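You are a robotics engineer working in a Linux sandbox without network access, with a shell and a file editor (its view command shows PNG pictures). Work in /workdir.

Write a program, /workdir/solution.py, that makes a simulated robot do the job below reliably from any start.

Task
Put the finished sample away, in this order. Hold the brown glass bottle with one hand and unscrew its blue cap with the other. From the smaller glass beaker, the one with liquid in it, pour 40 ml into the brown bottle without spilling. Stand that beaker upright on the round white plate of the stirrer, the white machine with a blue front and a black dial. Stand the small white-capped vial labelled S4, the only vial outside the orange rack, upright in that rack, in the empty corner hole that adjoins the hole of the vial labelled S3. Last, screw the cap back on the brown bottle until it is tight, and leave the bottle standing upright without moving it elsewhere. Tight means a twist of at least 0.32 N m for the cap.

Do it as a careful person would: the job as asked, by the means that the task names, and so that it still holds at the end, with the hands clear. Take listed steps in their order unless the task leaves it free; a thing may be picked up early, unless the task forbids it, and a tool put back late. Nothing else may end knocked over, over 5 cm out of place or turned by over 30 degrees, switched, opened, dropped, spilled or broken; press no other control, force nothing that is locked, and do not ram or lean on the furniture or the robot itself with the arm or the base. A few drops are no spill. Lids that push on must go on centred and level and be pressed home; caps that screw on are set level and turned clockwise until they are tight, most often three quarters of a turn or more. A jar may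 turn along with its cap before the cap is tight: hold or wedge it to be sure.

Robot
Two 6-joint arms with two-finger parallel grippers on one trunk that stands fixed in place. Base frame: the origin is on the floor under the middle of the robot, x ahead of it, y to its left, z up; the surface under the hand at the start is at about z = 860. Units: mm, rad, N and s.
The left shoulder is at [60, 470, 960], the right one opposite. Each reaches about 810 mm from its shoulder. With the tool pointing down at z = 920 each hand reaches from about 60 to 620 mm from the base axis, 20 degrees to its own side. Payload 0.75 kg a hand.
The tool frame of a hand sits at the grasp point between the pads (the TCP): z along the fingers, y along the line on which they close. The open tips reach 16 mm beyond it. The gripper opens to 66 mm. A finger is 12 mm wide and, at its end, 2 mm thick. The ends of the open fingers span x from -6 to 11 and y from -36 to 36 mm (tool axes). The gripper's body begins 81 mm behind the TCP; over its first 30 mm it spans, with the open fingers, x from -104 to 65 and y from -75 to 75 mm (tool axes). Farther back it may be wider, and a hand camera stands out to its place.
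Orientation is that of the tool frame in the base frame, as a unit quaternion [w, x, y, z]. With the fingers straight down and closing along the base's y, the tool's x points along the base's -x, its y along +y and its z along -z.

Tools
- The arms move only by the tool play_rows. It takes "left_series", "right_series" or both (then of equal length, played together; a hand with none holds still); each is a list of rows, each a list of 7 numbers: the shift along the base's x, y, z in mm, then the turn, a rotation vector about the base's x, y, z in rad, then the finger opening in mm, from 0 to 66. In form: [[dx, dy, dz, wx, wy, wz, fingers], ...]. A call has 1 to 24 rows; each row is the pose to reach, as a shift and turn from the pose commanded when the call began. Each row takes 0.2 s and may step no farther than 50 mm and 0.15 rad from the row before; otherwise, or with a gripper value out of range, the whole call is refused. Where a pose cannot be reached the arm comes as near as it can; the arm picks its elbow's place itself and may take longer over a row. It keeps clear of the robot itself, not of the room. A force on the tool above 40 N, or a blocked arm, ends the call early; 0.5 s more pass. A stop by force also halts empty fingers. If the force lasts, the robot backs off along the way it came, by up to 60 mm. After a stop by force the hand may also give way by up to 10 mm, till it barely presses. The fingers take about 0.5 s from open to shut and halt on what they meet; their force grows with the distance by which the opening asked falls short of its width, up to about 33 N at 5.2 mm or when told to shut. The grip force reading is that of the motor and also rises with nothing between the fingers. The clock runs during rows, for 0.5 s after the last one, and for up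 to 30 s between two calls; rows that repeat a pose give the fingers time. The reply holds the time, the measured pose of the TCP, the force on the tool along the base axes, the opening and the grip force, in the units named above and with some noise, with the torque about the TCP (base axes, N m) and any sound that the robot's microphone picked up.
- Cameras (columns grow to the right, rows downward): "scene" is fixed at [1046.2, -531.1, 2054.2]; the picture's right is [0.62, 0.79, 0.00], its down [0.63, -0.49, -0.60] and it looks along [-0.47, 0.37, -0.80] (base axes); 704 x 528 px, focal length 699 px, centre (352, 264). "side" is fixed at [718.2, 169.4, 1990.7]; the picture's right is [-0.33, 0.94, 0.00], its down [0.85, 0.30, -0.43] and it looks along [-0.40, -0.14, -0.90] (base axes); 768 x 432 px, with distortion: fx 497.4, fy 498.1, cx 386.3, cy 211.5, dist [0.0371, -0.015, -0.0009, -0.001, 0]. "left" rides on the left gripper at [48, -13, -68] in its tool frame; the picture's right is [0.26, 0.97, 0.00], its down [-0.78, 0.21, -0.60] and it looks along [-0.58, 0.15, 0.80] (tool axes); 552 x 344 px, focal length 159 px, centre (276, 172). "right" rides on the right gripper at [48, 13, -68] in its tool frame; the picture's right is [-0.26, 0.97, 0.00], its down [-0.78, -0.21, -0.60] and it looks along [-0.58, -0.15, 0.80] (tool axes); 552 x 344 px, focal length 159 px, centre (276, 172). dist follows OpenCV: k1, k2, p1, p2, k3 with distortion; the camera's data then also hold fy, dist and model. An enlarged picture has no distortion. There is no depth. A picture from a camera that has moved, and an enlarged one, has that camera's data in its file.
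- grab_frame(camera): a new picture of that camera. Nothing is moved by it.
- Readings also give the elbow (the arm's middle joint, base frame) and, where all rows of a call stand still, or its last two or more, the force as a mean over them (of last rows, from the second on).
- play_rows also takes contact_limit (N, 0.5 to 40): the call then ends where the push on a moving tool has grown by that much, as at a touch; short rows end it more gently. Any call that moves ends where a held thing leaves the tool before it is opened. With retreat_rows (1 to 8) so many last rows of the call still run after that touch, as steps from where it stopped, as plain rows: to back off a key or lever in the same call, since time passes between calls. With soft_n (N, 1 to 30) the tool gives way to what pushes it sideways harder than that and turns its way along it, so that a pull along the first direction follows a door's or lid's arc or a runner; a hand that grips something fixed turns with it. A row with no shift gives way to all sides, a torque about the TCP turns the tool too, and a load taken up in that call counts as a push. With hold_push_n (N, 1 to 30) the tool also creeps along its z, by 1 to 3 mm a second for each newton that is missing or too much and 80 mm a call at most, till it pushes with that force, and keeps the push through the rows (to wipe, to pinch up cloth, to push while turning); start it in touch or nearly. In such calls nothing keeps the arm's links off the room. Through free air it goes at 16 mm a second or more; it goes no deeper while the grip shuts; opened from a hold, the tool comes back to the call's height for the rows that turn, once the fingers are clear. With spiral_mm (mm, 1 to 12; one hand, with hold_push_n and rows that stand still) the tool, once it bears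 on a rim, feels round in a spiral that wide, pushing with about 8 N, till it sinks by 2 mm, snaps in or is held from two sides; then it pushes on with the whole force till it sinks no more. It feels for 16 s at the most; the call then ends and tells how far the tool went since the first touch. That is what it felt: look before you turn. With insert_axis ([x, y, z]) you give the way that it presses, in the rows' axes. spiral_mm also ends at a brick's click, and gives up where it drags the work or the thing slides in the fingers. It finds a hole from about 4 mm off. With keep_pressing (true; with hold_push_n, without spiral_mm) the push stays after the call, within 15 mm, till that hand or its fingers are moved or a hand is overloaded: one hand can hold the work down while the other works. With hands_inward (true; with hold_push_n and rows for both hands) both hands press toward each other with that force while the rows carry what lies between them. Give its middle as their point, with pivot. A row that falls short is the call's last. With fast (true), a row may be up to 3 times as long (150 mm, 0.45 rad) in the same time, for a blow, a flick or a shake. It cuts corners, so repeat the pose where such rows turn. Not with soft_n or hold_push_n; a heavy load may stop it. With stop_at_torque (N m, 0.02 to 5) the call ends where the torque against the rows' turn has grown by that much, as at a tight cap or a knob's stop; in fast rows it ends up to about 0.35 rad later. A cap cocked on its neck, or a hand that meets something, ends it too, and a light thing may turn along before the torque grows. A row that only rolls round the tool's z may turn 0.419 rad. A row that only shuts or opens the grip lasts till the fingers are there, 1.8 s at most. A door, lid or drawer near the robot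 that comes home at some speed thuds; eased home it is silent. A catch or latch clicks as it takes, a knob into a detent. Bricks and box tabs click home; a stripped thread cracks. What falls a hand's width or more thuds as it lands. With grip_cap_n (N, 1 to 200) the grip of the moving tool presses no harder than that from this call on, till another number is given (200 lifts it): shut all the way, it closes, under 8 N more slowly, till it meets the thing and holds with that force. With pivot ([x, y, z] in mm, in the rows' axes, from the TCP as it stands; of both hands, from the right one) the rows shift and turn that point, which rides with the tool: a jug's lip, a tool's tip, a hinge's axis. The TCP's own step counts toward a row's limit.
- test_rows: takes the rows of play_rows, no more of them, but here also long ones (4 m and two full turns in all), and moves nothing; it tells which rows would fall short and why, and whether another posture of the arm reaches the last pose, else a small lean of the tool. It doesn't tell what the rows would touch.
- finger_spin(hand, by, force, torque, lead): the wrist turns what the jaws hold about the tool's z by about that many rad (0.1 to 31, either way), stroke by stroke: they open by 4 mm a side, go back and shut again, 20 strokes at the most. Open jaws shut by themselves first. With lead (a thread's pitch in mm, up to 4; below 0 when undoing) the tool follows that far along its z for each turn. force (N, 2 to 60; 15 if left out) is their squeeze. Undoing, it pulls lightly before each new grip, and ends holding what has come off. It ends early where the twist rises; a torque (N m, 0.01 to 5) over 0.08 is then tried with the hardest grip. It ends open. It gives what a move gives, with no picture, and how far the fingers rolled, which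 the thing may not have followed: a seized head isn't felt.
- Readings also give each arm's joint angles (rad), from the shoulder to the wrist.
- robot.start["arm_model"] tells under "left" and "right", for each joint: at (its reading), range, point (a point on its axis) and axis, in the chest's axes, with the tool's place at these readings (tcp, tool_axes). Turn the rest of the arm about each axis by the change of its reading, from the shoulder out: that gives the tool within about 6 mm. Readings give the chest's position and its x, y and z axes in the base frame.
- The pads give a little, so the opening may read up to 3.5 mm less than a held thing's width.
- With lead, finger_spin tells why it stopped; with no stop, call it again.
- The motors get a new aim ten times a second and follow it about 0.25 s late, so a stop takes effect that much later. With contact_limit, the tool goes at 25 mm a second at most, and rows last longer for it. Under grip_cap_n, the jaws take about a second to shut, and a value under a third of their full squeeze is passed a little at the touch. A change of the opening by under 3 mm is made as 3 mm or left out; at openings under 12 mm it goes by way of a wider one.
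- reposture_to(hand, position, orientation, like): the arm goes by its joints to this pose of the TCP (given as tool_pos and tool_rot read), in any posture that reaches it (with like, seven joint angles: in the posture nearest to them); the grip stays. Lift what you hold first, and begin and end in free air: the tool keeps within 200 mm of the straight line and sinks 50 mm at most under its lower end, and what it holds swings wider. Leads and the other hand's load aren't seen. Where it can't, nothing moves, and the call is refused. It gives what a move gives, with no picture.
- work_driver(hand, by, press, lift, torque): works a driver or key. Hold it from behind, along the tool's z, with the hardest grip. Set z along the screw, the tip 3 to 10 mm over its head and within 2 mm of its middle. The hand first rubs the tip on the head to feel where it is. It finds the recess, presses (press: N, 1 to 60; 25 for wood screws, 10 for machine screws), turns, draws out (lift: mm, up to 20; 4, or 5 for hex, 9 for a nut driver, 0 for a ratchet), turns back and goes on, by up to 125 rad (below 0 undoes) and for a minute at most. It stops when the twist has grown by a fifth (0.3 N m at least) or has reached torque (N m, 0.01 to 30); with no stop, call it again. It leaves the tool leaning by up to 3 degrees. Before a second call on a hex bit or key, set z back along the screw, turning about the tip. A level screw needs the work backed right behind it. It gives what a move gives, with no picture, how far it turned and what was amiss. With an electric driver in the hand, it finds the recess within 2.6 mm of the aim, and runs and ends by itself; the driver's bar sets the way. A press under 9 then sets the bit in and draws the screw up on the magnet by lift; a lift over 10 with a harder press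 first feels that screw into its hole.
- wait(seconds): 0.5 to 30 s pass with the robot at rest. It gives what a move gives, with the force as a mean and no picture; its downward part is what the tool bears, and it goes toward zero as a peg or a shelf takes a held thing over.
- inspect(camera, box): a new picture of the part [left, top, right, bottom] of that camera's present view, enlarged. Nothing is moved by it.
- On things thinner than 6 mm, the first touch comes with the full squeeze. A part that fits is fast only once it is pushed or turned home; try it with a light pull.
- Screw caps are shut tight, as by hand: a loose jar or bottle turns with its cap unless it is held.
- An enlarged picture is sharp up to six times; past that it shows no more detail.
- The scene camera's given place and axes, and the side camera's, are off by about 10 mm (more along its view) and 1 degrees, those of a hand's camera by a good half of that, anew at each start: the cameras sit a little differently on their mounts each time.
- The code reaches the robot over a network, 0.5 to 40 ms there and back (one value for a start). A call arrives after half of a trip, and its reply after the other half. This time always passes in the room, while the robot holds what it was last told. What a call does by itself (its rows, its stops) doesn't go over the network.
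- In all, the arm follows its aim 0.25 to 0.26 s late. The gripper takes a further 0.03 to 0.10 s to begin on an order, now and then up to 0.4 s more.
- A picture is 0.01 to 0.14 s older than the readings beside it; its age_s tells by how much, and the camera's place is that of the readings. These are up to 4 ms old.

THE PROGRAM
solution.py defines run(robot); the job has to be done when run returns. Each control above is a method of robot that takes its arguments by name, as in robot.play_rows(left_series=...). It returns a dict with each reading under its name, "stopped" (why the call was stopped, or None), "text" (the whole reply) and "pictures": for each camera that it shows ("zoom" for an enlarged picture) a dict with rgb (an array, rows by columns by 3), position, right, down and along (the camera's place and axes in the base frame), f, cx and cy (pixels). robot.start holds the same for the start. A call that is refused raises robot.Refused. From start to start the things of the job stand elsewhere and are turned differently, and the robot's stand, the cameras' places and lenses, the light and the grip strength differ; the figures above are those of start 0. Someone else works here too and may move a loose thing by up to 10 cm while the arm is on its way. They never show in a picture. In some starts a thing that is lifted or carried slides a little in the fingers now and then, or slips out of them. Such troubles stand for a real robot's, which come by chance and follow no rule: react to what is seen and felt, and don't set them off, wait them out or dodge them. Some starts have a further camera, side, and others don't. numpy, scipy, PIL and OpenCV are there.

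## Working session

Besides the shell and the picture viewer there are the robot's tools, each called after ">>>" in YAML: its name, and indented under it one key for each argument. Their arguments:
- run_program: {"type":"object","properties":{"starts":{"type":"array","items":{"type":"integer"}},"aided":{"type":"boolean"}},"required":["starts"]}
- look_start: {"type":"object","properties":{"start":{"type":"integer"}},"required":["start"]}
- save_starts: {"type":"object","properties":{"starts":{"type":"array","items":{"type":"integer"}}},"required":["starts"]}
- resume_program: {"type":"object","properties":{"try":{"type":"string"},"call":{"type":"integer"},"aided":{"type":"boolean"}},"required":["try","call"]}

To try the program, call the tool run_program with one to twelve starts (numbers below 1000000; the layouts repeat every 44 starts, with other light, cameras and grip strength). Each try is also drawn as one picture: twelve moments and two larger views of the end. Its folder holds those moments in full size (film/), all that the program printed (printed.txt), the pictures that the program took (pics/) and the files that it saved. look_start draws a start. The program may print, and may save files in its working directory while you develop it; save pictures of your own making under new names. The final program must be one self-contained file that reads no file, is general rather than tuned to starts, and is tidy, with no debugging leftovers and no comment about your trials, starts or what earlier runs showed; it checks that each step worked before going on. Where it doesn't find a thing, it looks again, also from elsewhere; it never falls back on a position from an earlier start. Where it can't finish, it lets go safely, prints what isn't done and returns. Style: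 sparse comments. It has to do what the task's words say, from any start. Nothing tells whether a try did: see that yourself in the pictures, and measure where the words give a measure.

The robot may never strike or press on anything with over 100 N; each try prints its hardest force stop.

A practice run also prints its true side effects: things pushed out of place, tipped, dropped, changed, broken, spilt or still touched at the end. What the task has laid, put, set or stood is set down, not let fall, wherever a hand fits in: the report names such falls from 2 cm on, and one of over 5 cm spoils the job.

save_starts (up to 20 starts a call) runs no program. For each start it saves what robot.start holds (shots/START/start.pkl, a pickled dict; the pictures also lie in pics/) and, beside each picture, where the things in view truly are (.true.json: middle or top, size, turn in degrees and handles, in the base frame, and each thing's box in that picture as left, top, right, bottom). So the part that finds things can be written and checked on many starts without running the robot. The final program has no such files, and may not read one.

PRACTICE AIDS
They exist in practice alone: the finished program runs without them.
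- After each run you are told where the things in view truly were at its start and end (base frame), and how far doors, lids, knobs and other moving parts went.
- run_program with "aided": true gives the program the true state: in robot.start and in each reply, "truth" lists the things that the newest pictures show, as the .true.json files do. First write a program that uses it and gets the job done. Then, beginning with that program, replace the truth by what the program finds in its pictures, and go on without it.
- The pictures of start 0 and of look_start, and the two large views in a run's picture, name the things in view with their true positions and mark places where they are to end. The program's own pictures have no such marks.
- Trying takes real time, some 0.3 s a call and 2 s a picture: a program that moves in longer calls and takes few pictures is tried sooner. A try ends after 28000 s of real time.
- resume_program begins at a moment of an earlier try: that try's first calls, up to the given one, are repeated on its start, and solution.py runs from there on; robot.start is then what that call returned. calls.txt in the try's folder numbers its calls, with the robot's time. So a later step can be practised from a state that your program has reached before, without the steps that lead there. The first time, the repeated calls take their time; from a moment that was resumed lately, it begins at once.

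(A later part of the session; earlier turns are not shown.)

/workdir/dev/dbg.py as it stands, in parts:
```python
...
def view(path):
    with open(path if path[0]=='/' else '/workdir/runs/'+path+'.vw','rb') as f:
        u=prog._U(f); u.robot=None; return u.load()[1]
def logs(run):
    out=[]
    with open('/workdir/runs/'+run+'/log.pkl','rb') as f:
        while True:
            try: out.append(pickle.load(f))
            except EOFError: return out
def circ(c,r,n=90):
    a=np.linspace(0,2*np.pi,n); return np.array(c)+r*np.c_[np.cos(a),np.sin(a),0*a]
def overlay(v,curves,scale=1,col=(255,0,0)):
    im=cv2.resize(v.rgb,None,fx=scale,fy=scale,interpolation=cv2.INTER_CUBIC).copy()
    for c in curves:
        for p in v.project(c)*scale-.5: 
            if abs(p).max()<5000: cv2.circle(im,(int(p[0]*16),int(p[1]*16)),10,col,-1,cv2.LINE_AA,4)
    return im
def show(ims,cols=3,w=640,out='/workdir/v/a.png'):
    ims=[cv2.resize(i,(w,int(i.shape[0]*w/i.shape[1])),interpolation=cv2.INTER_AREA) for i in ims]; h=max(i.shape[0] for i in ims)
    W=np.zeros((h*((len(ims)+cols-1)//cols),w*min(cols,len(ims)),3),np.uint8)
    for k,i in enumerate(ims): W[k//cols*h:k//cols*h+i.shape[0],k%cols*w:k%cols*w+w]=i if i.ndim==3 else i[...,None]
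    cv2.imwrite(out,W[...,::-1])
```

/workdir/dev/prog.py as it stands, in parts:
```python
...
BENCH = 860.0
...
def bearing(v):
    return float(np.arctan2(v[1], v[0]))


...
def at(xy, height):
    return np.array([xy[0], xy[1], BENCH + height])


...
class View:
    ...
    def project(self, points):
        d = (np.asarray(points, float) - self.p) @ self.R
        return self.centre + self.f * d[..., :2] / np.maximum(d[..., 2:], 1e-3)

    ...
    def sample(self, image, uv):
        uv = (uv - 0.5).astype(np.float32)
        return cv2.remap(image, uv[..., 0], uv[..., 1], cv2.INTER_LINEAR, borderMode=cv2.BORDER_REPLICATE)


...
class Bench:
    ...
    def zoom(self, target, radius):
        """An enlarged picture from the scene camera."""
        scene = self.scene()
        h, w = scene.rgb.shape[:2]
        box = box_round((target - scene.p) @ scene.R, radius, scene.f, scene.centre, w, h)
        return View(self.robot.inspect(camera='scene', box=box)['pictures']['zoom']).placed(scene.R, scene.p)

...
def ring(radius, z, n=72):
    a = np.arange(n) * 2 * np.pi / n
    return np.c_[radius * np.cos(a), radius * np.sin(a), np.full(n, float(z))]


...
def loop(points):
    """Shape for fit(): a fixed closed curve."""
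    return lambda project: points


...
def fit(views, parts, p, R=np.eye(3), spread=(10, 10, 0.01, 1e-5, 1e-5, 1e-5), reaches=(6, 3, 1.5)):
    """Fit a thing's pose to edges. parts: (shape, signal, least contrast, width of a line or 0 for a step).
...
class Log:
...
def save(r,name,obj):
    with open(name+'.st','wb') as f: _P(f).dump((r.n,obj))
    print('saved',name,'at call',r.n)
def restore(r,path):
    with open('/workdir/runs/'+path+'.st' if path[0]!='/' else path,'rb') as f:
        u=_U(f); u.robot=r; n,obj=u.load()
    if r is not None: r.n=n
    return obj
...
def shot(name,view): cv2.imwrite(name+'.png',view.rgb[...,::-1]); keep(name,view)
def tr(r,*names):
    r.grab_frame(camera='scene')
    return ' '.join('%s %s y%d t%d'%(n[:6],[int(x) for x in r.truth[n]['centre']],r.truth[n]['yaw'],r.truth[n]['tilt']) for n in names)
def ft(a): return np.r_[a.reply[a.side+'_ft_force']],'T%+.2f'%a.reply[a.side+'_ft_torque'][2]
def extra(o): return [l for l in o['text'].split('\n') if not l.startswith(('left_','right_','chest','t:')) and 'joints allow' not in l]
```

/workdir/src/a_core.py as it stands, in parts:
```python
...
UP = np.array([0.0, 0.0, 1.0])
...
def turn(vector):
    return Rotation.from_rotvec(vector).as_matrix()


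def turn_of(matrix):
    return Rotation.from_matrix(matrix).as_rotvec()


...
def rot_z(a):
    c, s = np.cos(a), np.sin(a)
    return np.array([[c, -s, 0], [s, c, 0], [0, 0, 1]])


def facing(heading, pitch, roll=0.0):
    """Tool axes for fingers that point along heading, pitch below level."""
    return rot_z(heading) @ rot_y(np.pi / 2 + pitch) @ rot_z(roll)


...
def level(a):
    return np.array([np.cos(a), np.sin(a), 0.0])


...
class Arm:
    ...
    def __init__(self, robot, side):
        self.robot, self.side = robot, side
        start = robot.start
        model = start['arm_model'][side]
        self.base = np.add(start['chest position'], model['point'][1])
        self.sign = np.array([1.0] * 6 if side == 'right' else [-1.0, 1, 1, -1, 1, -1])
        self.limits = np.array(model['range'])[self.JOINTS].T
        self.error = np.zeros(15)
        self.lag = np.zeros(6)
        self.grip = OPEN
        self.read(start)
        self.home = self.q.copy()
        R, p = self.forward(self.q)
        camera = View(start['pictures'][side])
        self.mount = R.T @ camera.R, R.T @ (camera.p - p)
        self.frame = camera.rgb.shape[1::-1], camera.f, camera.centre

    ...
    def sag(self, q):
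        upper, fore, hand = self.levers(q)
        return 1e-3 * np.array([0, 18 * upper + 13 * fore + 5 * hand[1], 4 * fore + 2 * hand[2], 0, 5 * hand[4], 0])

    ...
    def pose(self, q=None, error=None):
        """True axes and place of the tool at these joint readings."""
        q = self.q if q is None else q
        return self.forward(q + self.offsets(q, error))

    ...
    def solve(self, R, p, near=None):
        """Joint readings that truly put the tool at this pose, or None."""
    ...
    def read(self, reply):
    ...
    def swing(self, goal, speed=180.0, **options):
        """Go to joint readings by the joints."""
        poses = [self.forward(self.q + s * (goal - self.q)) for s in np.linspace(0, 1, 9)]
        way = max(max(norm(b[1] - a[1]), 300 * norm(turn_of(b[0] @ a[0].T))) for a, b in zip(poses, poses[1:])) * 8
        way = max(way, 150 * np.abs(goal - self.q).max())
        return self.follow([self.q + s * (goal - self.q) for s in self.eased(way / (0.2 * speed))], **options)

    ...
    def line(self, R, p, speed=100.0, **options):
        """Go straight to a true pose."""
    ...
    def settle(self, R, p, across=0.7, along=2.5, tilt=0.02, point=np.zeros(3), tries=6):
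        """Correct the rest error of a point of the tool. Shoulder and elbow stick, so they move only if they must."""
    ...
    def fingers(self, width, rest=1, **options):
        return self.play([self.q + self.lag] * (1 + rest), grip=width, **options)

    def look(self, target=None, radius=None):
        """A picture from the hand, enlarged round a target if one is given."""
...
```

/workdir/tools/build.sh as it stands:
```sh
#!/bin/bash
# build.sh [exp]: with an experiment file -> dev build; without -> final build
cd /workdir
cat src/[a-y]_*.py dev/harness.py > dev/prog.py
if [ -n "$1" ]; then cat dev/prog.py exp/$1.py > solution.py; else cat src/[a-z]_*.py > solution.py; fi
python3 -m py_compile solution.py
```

```bash
cd /workdir/dev; head -6 ../runs/011_start12/printed.txt; python3 - <<'E'
from dbg import *
d='011_start12/'
show([view(d+n).rgb for n in('n0','n1','n2')])
L=logs('011_start12')
for c in L:
    o=c['out']
    if c['call']=='play_rows' and 164<c['n']<176: 
        rows=np.array(c['kw']['right_series']); print(c['n'],len(rows),rows[0],rows[-1],o['stopped'],o['right_tool_pos'],o['right_joint angles'],o['right_ft_force'],o['right_grip_width'])
E
```

```text
45.6 cap [347, -111, 993] y-75 t0 lab bo [347, -111, 928] y162 t0
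None cap [347, -111, 1044] y-75 t0 lab bo [347, -111, 928] y162 t0 [ -0.9  -0.1 189. ]
saved above at call 150
160 None [ -0.4  -0.5 156.3] [12.8 17.1  5.1] T-0.07 cap [348, -111, 1011] y85 t1 lab bo [347, -111, 928] y163 t0
150 None [ -1.2  -0.1 149.2] [12.3 16.5  4.6] T-0.08 cap [347, -110, 1004] y85 t0 lab bo [347, -111, 928] y163 t0
142 None [ -0.9   0.  142.5] [4.3 6.3 5. ] T-0.06 cap [347, -111, 997] y85 t0 lab bo [347, -111, 928] y163 t0
165 4 [ 0.   0.   0.   0.  -0.  -0.1  0. ] [ 0.   0.   0.   0.  -0.  -0.6  0. ] None [352.2, -110.4, 996.5] [0.923, 0.363, 0.0, 1.286, -0.08, 1.484, 1.684] [5.6, 10.2, 20.5] 45.8
167 4 [ 0.   0.   0.   0.  -0.  -0.1  0. ] [ 0.   0.   0.   0.  -0.  -0.6  0. ] None [352.5, -110.2, 996.1] [0.922, 0.363, 0.0, 1.29, -0.079, 1.478, 2.241] [4.3, 7.7, 16.3] 45.6
169 4 [ 0.   0.   0.   0.  -0.  -0.1  0. ] [ 0.   0.   0.   0.  -0.  -0.6  0. ] None [353.1, -109.8, 995.5] [0.92, 0.36, 0.0, 1.295, -0.077, 1.47, 2.798] [4.4, 5.8, 15.9] 45.6
171 4 [ 0.  0.  0.  0.  0.  0. 60.] [ 0.  0.  0.  0.  0.  0. 60.] None [351.7, -110.4, 990.6] [0.92, 0.365, 0.0, 1.302, -0.072, 1.466, 2.81] [0.9, 2.6, 7.4] 59.7
172 24 [ 0.  0.  0. -0.  0.  0. 60.] [ 0.   0.   0.  -0.2  0.1  2.6 60. ] stopped in row 24 (right hand): the force on the tool passed its limit at 40 N (the readings are from after the stop) (hand on the other arm); the commanded pose is now the measured one [378.4, -119.4, 993.0] [0.883, 0.353, 0.0, 1.321, -0.12, 1.393, 0.225] [6.2, 8.3, 4.2] 59.6
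173 2 [-13.2   7.2  -2.1  -0.    0.    0.1  60. ] [-26.7  11.2  -0.3  -0.1   0.1   0.2  60. ] None [367.9, -120.7, 996.2] [0.897, 0.372, 0.0, 1.276, -0.113, 1.487, 0.037] [1.2, -15.9, -7.8] 58.3
174 2 [-8.7  4.4  1.5  0.   0.   0.  60. ] [-16.8   9.5   1.2   0.    0.    0.   60. ] None [364.0, -121.2, 996.8] [0.902, 0.375, 0.0, 1.271, -0.113, 1.508, 0.012] [7.5, -22.6, -7.2] 57.1
175 2 [-5.7  6.   0.7  0.   0.   0.  60. ] [-11.9  11.4   0.5   0.    0.    0.   60. ] None [363.4, -120.9, 996.4] [0.904, 0.375, 0.0, 1.269, -0.112, 1.511, 0.009] [17.4, -22.1, -1.4] 56.4
```

View /workdir/v/a.png

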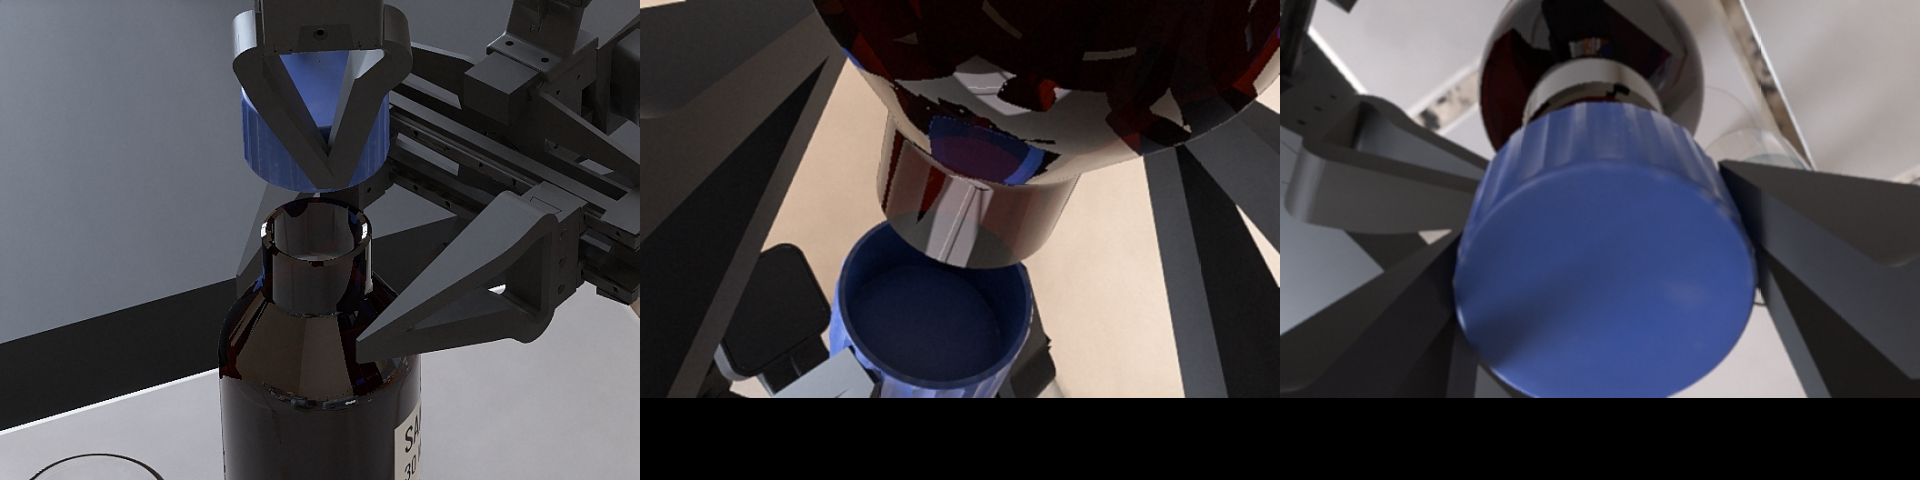

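```bash
cd /workdir/dev; python3 - <<'E'
from dbg import *
np.set_printoptions(precision=2)
v=view('008_start12/small_beaker')
for r in(25,25.5,26):
    RIM=[(loop(ring(r,70)),darkness,8,1.5)]
    p,R,s=fit([v],RIM,at((375,-199),0),reaches=(8,4,2,1)); print(r,p,s)
RIM=[(loop(ring(25.5,70)),darkness,8,1.5)]
p,R,s=fit([v],RIM,at((375,-199),0),reaches=(8,4,2,1))
A,Rr=np.meshgrid(np.radians(np.arange(0,360,.5)),np.arange(32,20,-.1))
ims=[]
P=np.dstack([p[0]+Rr*np.cos(A),p[1]+Rr*np.sin(A),np.full_like(A,BENCH+70)]); ims.append(v.sample(v.rgb,v.project(P)))
A,H=np.meshgrid(np.radians(np.arange(0,360,.5)),np.arange(72,-4,-.2))
P=np.dstack([p[0]+23.7*np.cos(A),p[1]+23.7*np.sin(A),BENCH+H]); ims.append(v.sample(v.rgb,v.project(P)))
o=overlay(v,[circ(at(p,70),25.5,40),circ(at(p,0),25,40),circ(at(p,35),23.7,40)],2)[150:850,480:1000]
u=np.vstack(ims); u=cv2.resize(u,(1008,700))
cv2.imwrite('../v/a.png',np.hstack([u,o])[...,::-1]); print(np.degrees(bearing(v.p-p)))
E
```

```text
25 [ 375.4  -198.21  860.  ] [0.39]
25.5 [ 374.91 -197.85  860.  ] [0.4]
26 [ 374.31 -197.73  860.  ] [0.53]
-15.267454787098963
```

View /workdir/v/a.png

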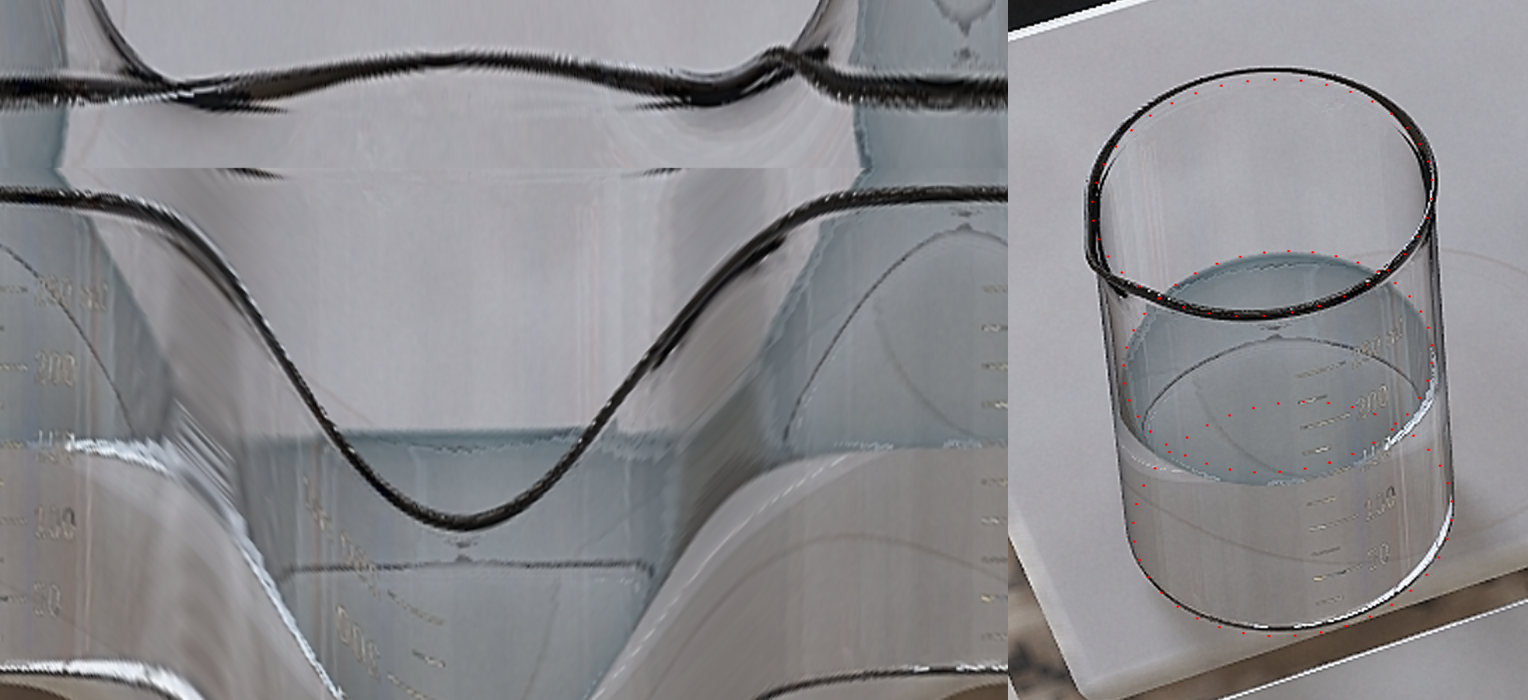

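```bash
cd /workdir; python3 - <<'E'
s=open('src/a_core.py').read()
s=s.replace("""                self.lag = np.zeros(6)
                return self.reply['stopped']""","""                self.lag = np.clip(self.sag(self.q), -self.PLAY, self.PLAY)
                return self.reply['stopped']""")
open('src/a_core.py','w').write(s)
E
cat > exp/e5.py <<'E'
def run(robot):
    r=Log(robot); b,L,Rt,B=restore(r,'011_start12/above')
    C=np.array([400,-340.]); R=facing(bearing(at(C,0)-Rt.base),np.pi/2)
    Rt.line(Rt.pose()[0],at(B,200)); Rt.swing(Rt.solve(R,at(C,200))); Rt.line(R,at(C,40)); Rt.line(R,at(C,18),speed=25); print(Rt.pose()[1],*ft(Rt))
    Rt.fingers(66,rest=3); Rt.line(R,at(C,200)); print(tr(r,'cap','lab bottle'))
    L.fingers(66,rest=3); R,p=L.pose(); L.line(R,p-90*R[:,2]+[0,0,60])
    RIM=[(loop(ring(26.2,70)),darkness,8,1.5)]
    v=b.zoom(at((375,-198),35),50); K,_,s=fit([v],RIM,at((375,-198),0),reaches=(8,4,2,1)); print(K,s); shot('k0',v)
    R=facing(np.radians(15),np.radians(35)); P=at(K,38)
    Rt.swing(Rt.solve(R,P-70*R[:,2]+[0,0,100])); Rt.line(R,P-70*R[:,2]); Rt.settle(R,P-70*R[:,2]); shot('k1',Rt.look(P,50))
    Rt.line(R,P,speed=50); Rt.settle(R,P); Rt.fingers(0,rest=5); print(Rt.width,Rt.pose()[1]-P,tr(r,'small beaker'))
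    Rg,pg=Rt.pose(); shot('k2',Rt.look())
    Rt.line(R,at(K,150),speed=60); print(tr(r,'small beaker'),Rt.pose()[1],r.truth['small beaker'])
    save(r,'held',(b,L,Rt,B,K,Rg,pg))
    pour(r,b,L,Rt,B,K,Rg,pg,np.radians(-79),np.radians(-40),29)
def pour(r,b,L,Rt,B,K,Rg,pg,side,d,lipr,angles=(45,50,54,58,62,66,70,74)):
    lip=at(K,70)+lipr*level(side)
    def tool(th,back=5,up=0):
        M=turn(th*np.cross(UP,level(d)))@rot_z(d-side)
        P=at(B,136+7+min(25,12.5/np.tan(max(th,.1)))+up)-back*level(d)
        return M@Rg,P+M@(pg-lip)
    Rt.line(*tool(0,50,10),speed=60); Rt.line(*tool(.6,15,10),speed=60)
    R=facing(bearing(B-L.base),.6); P=at(B,150)-120*R[:,2]+[0,0,10]; L.line(R,P)
    for a in angles:
        T=tool(np.radians(a)); Rt.line(*T,speed=30,rest=4)
        if a<50: Rt.settle(*T)
        v=b.zoom(at(B,150),70); shot('p%d'%a,v); shot('q%d'%a,L.look(at(B,150),60))
        print(a,Rt.pose()[1]-T[1],turn_of(Rt.pose()[0]@T[0].T)*57.3,tr(r,'small beaker'),extra(Rt.reply))
    Rt.line(*tool(.6,15,10),speed=60); Rt.line(*tool(0,50,10),speed=60); shot('p0',b.zoom(Rt.pose()[1],50))
E
tools/build.sh e5
```

```text
(no output)
```

>>> resume_program:
  try: "011_start12"
  call: 150
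  aided: true

```text
start 12: the program ran to its end; ended at 295 s after 70 calls; force stops 0; side effects: reagent tipped; spilled 38 ml or g; reagent was pushed out of place; beaker is still touched; something was spilt; picture: runs/012_start12/film.png
truly, at the start (base frame, mm): lab bottle middle [349.0, -109.0, 928.0], turned 161.0 degrees; small beaker middle [377.0, -206.0, 896.0], turned 101.0 degrees; stirrer plate top [700.0, -120.0, 930.0], turned -90.0 degrees; sample vial middle [400.0, 100.0, 888.0], turned -90.0 degrees; vial rack back third hole top [583.0, 134.0, 864.0], turned -87.0 degrees; measuring cylinder middle [540.0, -440.0, 985.0], turned -90.0 degrees; jar lid middle [535.0, -620.0, 929.0], turned -100.0 degrees; weighing dish middle [538.0, -535.0, 871.0], turned -90.0 degrees; fluorescence detector zero key middle [601.0, 641.0, 992.0], slid to -0.0 (shut 0.0, open 1.0); salt jar middle [535.0, -620.0, 896.0], turned -100.0 degrees; glass syringe middle [537.0, 374.0, 865.0], turned 86.0 degrees; cap middle [349.0, -109.0, 989.0], turned 161.0 degrees; fluorescence detector read key middle [601.0, 641.0, 961.0], slid to -0.0 (shut 0.0, open 1.0); cell lid middle [694.0, 511.0, 1059.0], turned to -0.0 degrees (shut 0.0, open 120.0); bottle cap middle [560.0, -735.0, 983.0], turned -80.0 degrees; mixer cup middle [630.0, -330.0, 951.0], slid to -0.0 (shut 0.0, open 4.0)
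truly, at the end (base frame, mm): lab bottle middle [321.0, -22.0, 895.0], turned -164.0 degrees; small beaker middle [290.0, -58.0, 1005.0], turned 139.0 degrees; stirrer plate top [700.0, -120.0, 930.0], turned -90.0 degrees; sample vial middle [400.0, 100.0, 888.0], turned -90.0 degrees; vial rack back third hole top [583.0, 134.0, 864.0], turned -87.0 degrees; vial cap middle [400.0, 100.0, 914.0], turned -90.0 degrees; medium beaker middle [535.0, -110.0, 907.0], turned -70.0 degrees; stir bar middle [538.0, -11.0, 864.0], turned -70.0 degrees; vial cap middle [541.0, 132.0, 918.0], turned -84.0 degrees; sponge middle [525.0, -250.0, 873.0]; stirrer dial middle [586.0, -159.0, 894.0], turned to 0.0 degrees (shut 0.0, open 180.0); cap middle [398.0, -347.0, 873.0], turned 54.0 degrees; sample vial middle [541.0, 132.0, 892.0], turned -84.0 degrees; vial cap middle [539.0, 174.0, 918.0], turned -92.0 degrees; bottle cap middle [650.0, 5.0, 1023.0], turned -90.0 degrees; sample vial middle [539.0, 174.0, 892.0], turned -92.0 degrees
truly, parts that move: fluorescence detector zero key slides from 0 (shut) to 1 (open) mm: -0 at the start, -0 to -0 on the way, -0 at the end; fluorescence detector read key slides from 0 (shut) to 1 (open) mm: -0 at the start, -0 to -0 on the way, -0 at the end; cell lid turns from 0 (shut) to 120 (open) degrees: -0 at the start, -0 to -0 on the way, -0 at the end; mixer cup slides from 0 (shut) to 4 (open) mm: -0 at the start, -0 to -0 on the way, -0 at the end; stirrer dial turns from 0 (shut) to 180 (open) degrees: 0 at the start, 0 to 0 on the way, 0 at the end
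[ 399.5 -341.1  878.8] [ 2.6 -0.6 11.8] T-0.05
cap [398, -347, 873] y54 t0 lab bo [347, -111, 928] y163 t0
[ 374.1 -197.8  860. ] [0.6]
52.2 [ 0.4 -0.2  0.1] small  [377, -204, 896] y101 t0
small  [376, -204, 1006] y101 t0 [ 373.1 -197.3 1008.7] {'name': 'small beaker', 'centre': [376.0, -204.0, 1006.0], 'size': [56.0, 53.0, 71.0], 'yaw': 101.0, 'tilt': 0, 'foot_top_z': [970.0, 1042.0]}
saved held at call 176
45 [-0.2  0.6  0. ] [ 0.8 -0.   0.2] small  [311, -77, 1011] y140 t47 []
50 [-1.1 -1.  -2.6] [-0.1  0.2  0.3] small  [310, -78, 1010] y139 t51 []
54 [-1.  -0.6 -0.5] [-0.1  0.5  0.1] small  [310, -78, 1014] y138 t55 []
58 [-1.4 -1.6 -2.7] [-0.1  0.6 -0.1] small  [310, -79, 1013] y138 t59 []
62 [0.7 0.8 1.4] [ 0.4  0.  -0. ] small  [312, -77, 1019] y139 t63 []
66 [-1.3 -0.2 -1.6] [-0.   0.5  0. ] small  [310, -78, 1018] y137 t67 []
70 [-0.5 -0.7 -2. ] [ 0.1  0.7 -0.2] small  [312, -79, 1020] y136 t71 []
74 [-0.1  0.3 -1. ] [-0.1  0.3 -0. ] small  [313, -79, 1023] y136 t75 []
```

```bash
cd /workdir; ls; ls src exp dev tools; wc -l src/* exp/* dev/*.py; ls runs; ls runs/012_start12 | head -80
```

```text
__pycache__
dev
exp
pics
runs
shots
solution.py
src
start0
tools
v
dev:
__pycache__
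an1.py
an2.py
base.py
dbg.py
harness.py
kin.py
loc.py
prog.py
vis.py

exp:
e1.py
e2.py
e3.py
e4.py
e5.py

src:
a_core.py
b_survey.py
c_fit.py

tools:
build.sh
mont.py
tab.py
  330 src/a_core.py
  170 src/b_survey.py
   95 src/c_fit.py
   24 exp/e1.py
   18 exp/e2.py
   19 exp/e3.py
   21 exp/e4.py
   29 exp/e5.py
   30 dev/an1.py
   35 dev/an2.py
   51 dev/base.py
   25 dev/dbg.py
   41 dev/harness.py
   41 dev/kin.py
   73 dev/loc.py
  636 dev/prog.py
   19 dev/vis.py
 1657 total
004_start5
005_start0
006_start0
006_start12
007_start12
008_start12
009_start12
010_start12
011_start12
012_start12
calls.txt
film
film.png
held.st
k0.png
k0.vw
k1.png
k1.vw
k2.png
k2.vw
log.pkl
p0.png
p0.vw
p45.png
p45.vw
p50.png
p50.vw
p54.png
p54.vw
p58.png
p58.vw
p62.png
p62.vw
p66.png
p66.vw
p70.png
p70.vw
p74.png
p74.vw
pics
printed.txt
q45.png
q45.vw
q50.png
q50.vw
q54.png
q54.vw
q58.png
q58.vw
q62.png
q62.vw
q66.png
q66.vw
q70.png
q70.vw
q74.png
q74.vw
solution.py
```

```bash
cd /workdir; cat src/a_core.py
```

```text
"""Put the finished sample away: open the bottle, pour, stow beaker and vial, close the bottle.

Units are mm, rad, N and ml. The arms are first calibrated against the bench top.
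"""
import copy

import cv2
import numpy as np
from scipy.optimize import least_squares
from scipy.spatial.transform import Rotation

BENCH = 860.0
UP = np.array([0.0, 0.0, 1.0])
OPEN = 66.0


class Failed(Exception):
    """A step could not be done."""


def turn(vector):
    return Rotation.from_rotvec(vector).as_matrix()


def turn_of(matrix):
    return Rotation.from_matrix(matrix).as_rotvec()


def rot_y(a):
    c, s = np.cos(a), np.sin(a)
    return np.array([[c, 0, s], [0, 1, 0], [-s, 0, c]])


def rot_z(a):
    c, s = np.cos(a), np.sin(a)
    return np.array([[c, -s, 0], [s, c, 0], [0, 0, 1]])


def facing(heading, pitch, roll=0.0):
    """Tool axes for fingers that point along heading, pitch below level."""
    return rot_z(heading) @ rot_y(np.pi / 2 + pitch) @ rot_z(roll)


def norm(v):
    return float(np.linalg.norm(v))


def unit(v):
    return np.asarray(v, float) / norm(v)


def wrap(a):
    return (a + np.pi) % (2 * np.pi) - np.pi


def bearing(v):
    return float(np.arctan2(v[1], v[0]))


def level(a):
    return np.array([np.cos(a), np.sin(a), 0.0])


def at(xy, height):
    return np.array([xy[0], xy[1], BENCH + height])


def apart(a, b):
    return norm(np.subtract(a[:2], b[:2]))


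class View:
    """A picture with its pinhole camera."""

    def __init__(self, picture):
        self.rgb = picture['rgb']
        self.f = picture['f']
        self.centre = np.array([picture['cx'], picture['cy']], float)
        self.p = np.array(picture['position'], float)
        u, _, v = np.linalg.svd(np.array([picture[k] for k in ('right', 'down', 'along')], float).T)
        self.R = u @ v

    def placed(self, R, p):
        view = copy.copy(self)
        view.R, view.p = R, p
        return view

    def shifted(self, x):
        return self.placed(turn(x[3:]) @ self.R, self.p + x[:3])

    def depth(self, points):
        return (np.asarray(points, float) - self.p) @ self.R[:, 2]

    def project(self, points):
        d = (np.asarray(points, float) - self.p) @ self.R
        return self.centre + self.f * d[..., :2] / np.maximum(d[..., 2:], 1e-3)

    def ray(self, uv):
        d = (np.asarray(uv, float) - self.centre) / self.f
        return np.concatenate([d, np.ones(d.shape[:-1] + (1,))], -1) @ self.R.T

    def hit(self, uv, height=0.0):
        d = self.ray(uv)
        return self.p + d * ((BENCH + height - self.p[2]) / d[..., 2:])

    def inside(self, uv, margin=0):
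        h, w = self.rgb.shape[:2]
        return (uv[..., 0] > margin) & (uv[..., 0] < w - margin) & (uv[..., 1] > margin) & (uv[..., 1] < h - margin)

    def sample(self, image, uv):
        uv = (uv - 0.5).astype(np.float32)
        return cv2.remap(image, uv[..., 0], uv[..., 1], cv2.INTER_LINEAR, borderMode=cv2.BORDER_REPLICATE)


class Arm:
    """One arm: kinematics, calibration and moves that allow for the joints' friction."""

    UPPER, UPPER_LEAN, FORE, HAND = 305.85, 0.196, 300.0, 199.8
    JOINTS = [0, 1, 3, 4, 5, 6]
    PLAY = np.array([0.0025, 0.015, 0.011, 0.002, 0.004, 0.002])
    LEAST_BEND = 0.42

    def __init__(self, robot, side):
        self.robot, self.side = robot, side
        start = robot.start
        model = start['arm_model'][side]
        self.base = np.add(start['chest position'], model['point'][1])
        self.sign = np.array([1.0] * 6 if side == 'right' else [-1.0, 1, 1, -1, 1, -1])
        self.limits = np.array(model['range'])[self.JOINTS].T
        self.error = np.zeros(15)
        self.lag = np.zeros(6)
        self.grip = OPEN
        self.read(start)
        self.home = self.q.copy()
        R, p = self.forward(self.q)
        camera = View(start['pictures'][side])
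        self.mount = R.T @ camera.R, R.T @ (camera.p - p)
        self.frame = camera.rgb.shape[1::-1], camera.f, camera.centre

    def chain(self, q):
        waist = rot_z(q[0])
        elbow = self.base + (waist @ rot_y(q[1] + self.UPPER_LEAN))[:, 2] * self.UPPER
        fore = waist @ rot_y(q[1] + q[2])
        wrist = elbow + fore[:, 2] * self.FORE
        rolled = fore @ rot_z(q[3])
        R = rolled @ rot_y(q[4]) @ rot_z(q[5])
        axes = np.array([UP, waist[:, 1], waist[:, 1], fore[:, 2], rolled[:, 1], R[:, 2]])
        return R, wrist + R[:, 2] * self.HAND, axes, np.array([self.base, self.base, elbow, wrist, wrist, wrist])

    def forward(self, q):
        return self.chain(q)[:2]

    def jacobian(self, q):
        _, p, axes, points = self.chain(q)
        return np.vstack([np.cross(axes, p - points).T, axes.T])

    def levers(self, q):
        """How far upper arm, forearm and hand stand out from the shoulder's plumb line, each up to 1."""
        R, _, axes, _ = self.chain(q)
        out = np.cross(R[:, 2], -UP)
        return np.sin(q[1] + self.UPPER_LEAN), np.sin(q[1] + q[2]), axes @ out

    def sag(self, q):
        upper, fore, hand = self.levers(q)
        return 1e-3 * np.array([0, 18 * upper + 13 * fore + 5 * hand[1], 4 * fore + 2 * hand[2], 0, 5 * hand[4], 0])

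    def offsets(self, q, error=None):
        e = self.error if error is None else error
        upper, fore, hand = self.levers(q)
        return e[:6] + [0, e[12] * (upper + 0.7 * fore), e[13] * fore, e[14] * hand[3], e[14] * hand[4], 0]

    def pose(self, q=None, error=None):
        """True axes and place of the tool at these joint readings."""
        q = self.q if q is None else q
        return self.forward(q + self.offsets(q, error))

    def eye(self, q=None, error=None):
        e = self.error if error is None else error
        R, p = self.pose(q, e)
        return R @ turn(e[9:12]) @ self.mount[0], p + R @ (self.mount[1] + e[6:9])

    def solve(self, R, p, near=None):
        """Joint readings that truly put the tool at this pose, or None."""
        near = self.q if near is None else near
        w = p - R[:, 2] * self.HAND - self.base
        out = np.hypot(w[0], w[1])
        c = (w @ w - self.UPPER ** 2 - self.FORE ** 2) / (2 * self.UPPER * self.FORE)
        if not -1 < c < np.cos(self.LEAST_BEND - self.UPPER_LEAN):
            return None
        bend = np.arccos(c)
        lean = np.arctan2(out, w[2]) - np.arctan2(self.FORE * np.sin(bend), self.UPPER + self.FORE * np.cos(bend))
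        M = (rot_z(bearing(w)) @ rot_y(lean + bend)).T @ R
        found = []
        for s in (1, -1):
            q = np.array([bearing(w), lean - self.UPPER_LEAN, bend + self.UPPER_LEAN, np.arctan2(s * M[1, 2], s * M[0, 2]),
                          s * np.arccos(np.clip(M[2, 2], -1, 1)), np.arctan2(s * M[2, 1], -s * M[2, 0])])
            q -= self.offsets(q - self.offsets(q))
            if np.all(q > self.limits[0] + 0.03) and np.all(q < self.limits[1] - 0.03):
                found.append(q)
        return min(found, key=lambda q: np.abs(q - near).sum(), default=None)

    def read(self, reply):
        self.reply = reply
        self.width = reply[self.side + '_grip_width']
        q = np.array(reply[self.side + '_joint angles'])[self.JOINTS] * self.sign
        _, p, axes, points = self.chain(q)
        at_elbow = np.zeros((3, 6))
        at_elbow[:, :2] = np.cross(axes[:2], points[2] - self.base).T
        A = np.vstack([self.jacobian(q)[:3] / 0.15, at_elbow / 0.15, np.eye(6) / 6e-4])
        b = np.r_[(reply[self.side + '_tool_pos'] - p) / 0.15, (reply[self.side + '_elbow'] - points[2]) / 0.15, np.zeros(6)]
        self.q = q + np.linalg.lstsq(A, b, rcond=None)[0]

    def play(self, aims, grip=None, **options):
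        """Send motor aims (joint space) as rows; gives why it stopped, or None."""
        self.grip = self.grip if grip is None else float(np.clip(grip, 0, OPEN))
        while len(aims):
            last = self.q + self.lag
            R0, p0 = Ra, pa = self.forward(last - self.sag(last))
            rows = []
            while len(aims) and len(rows) < 24:
                share = 1.0
                while True:
                    aim = last + share * (aims[0] - last)
                    R, p = self.forward(aim - self.sag(aim))
                    if norm(p - pa) < 48 and norm(turn_of(R @ Ra.T)) < 0.145:
                        break
                    share *= 0.7
                aims = aims[1:] if share == 1 else aims
                last, Ra, pa = aim, R, p
                rows.append([float(v) for v in (*(p - p0), *turn_of(R @ R0.T), self.grip)])
            self.read(self.robot.play_rows(**{self.side + '_series': rows}, **options))
            self.lag = np.clip(last - self.q, -self.PLAY, self.PLAY)
            if self.reply['stopped']:
                self.lag = np.clip(self.sag(self.q), -self.PLAY, self.PLAY)
                return self.reply['stopped']
        return None

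    def follow(self, path, rest=0, **options):
        """Pass through joint readings, one a row, leading each joint by its friction."""
        aims, lag, last = [], self.lag, self.q
        for q in path:
            lag = np.clip(lag + 6 * (q - last), -self.PLAY, self.PLAY)
            aims.append(q + lag)
            last = q
        return self.play(aims + aims[-1:] * rest, **options)

    @staticmethod
    def eased(rows):
        """Shares of a way that takes this many rows at full speed, with a soft start and stop."""
        n = int(np.ceil(rows)) + (3 if rows > 1 else 1)
        k = np.arange(n)
        speed = np.minimum(1, np.minimum((k + 1) / 2.5, (n - k - 0.5) / 3))
        return np.cumsum(speed) / speed.sum()

    def swing(self, goal, speed=180.0, **options):
        """Go to joint readings by the joints."""
        poses = [self.forward(self.q + s * (goal - self.q)) for s in np.linspace(0, 1, 9)]
        way = max(max(norm(b[1] - a[1]), 300 * norm(turn_of(b[0] @ a[0].T))) for a, b in zip(poses, poses[1:])) * 8
        way = max(way, 150 * np.abs(goal - self.q).max())
        return self.follow([self.q + s * (goal - self.q) for s in self.eased(way / (0.2 * speed))], **options)

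    def trace(self, poses):
        """Joint readings along true poses, or None where one is out of reach."""
        path, q = [], self.q
        for R, p in poses:
            q = self.solve(R, p, q)
            if q is None:
                return None
            path.append(q)
        return path

    def line(self, R, p, speed=100.0, **options):
        """Go straight to a true pose."""
        R0, p0 = self.pose()
        w = turn_of(R @ R0.T)
        way = max(norm(p - p0), 200 * norm(w))
        path = self.trace([(turn(s * w) @ R0, p0 + s * (p - p0)) for s in self.eased(way / (0.2 * speed))])
        if path is None or np.abs(np.diff([self.q] + path, axis=0)).max() > 0.5:
            goal = self.solve(R, p)
            if goal is None:
                raise Failed(f'the {self.side} hand does not reach {np.round(p)}')
            return self.swing(goal, speed, **options)
        return self.follow(path, **options)

    def settle(self, R, p, across=0.7, along=2.5, tilt=0.02, point=np.zeros(3), tries=6):
        """Correct the rest error of a point of the tool. Shoulder and elbow stick, so they move only if they must."""
        goal = p + R @ point
        for _ in range(tries):
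            Rn, pn = self.pose()
            miss, twist = goal - pn - Rn @ point, turn_of(R @ Rn.T)
            local = Rn.T @ miss
            if norm(local[:2]) < across and abs(local[2]) < along and norm(twist) < tilt:
                return True
            J = self.jacobian(self.q + self.offsets(self.q))
            J[:3] += np.cross(J[3:].T, Rn @ point).T
            scale = np.array([across / 3, across / 3, along] + [tilt] * 3)
            A = np.vstack([Rn.T @ J[:3], J[3:]]) / scale[:, None]
            b = np.r_[local, twist] / scale
            for free in ([0, 3, 4, 5], [0, 1, 3, 4, 5], [0, 2, 3, 4, 5], list(range(6))):
                step = np.zeros(6)
                step[free] = np.linalg.solve(A[:, free].T @ A[:, free] + 100 * np.eye(len(free)), A[:, free].T @ b)
                if norm(b - A @ step) < 0.8:
                    break
            lag = np.where(np.abs(step) > 4e-4, np.sign(step) * self.PLAY, self.lag)
            lag[1:3] = np.where(step[1:3] == 0, 0.3 * self.lag[1:3], lag[1:3])
            self.play([self.q + 0.5 * step + lag, self.q + step + lag])
        return False

    def fingers(self, width, rest=1, **options):
        return self.play([self.q + self.lag] * (1 + rest), grip=width, **options)

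    def look(self, target=None, radius=None):
        """A picture from the hand, enlarged round a target if one is given."""
        (w, h), f, centre = self.frame
        R, p = self.eye()
        box = [0, 0, w, h] if target is None else box_round((target - p) @ R, radius, f, centre, w, h)
        view = View(self.robot.inspect(camera=self.side, box=box)['pictures']['zoom']).placed(R, p)
        view.q = self.q.copy()
        return view


def box_round(d, radius, f, centre, w, h):
    """Part of a w by h picture that shows a ball at d (camera axes)."""
    if d[2] < 20:
        return [0, 0, w, h]
    uv = centre + f * d[:2] / d[2]
    half_h = float(np.clip(radius * f * norm(d) / d[2] ** 2, h / 12, h / 2))
    half = np.array([half_h * w / h, half_h])
    uv = np.clip(uv, half, [w, h] - half)
    return [int(round(v)) for v in (*(uv - half), *(uv + half))]
```

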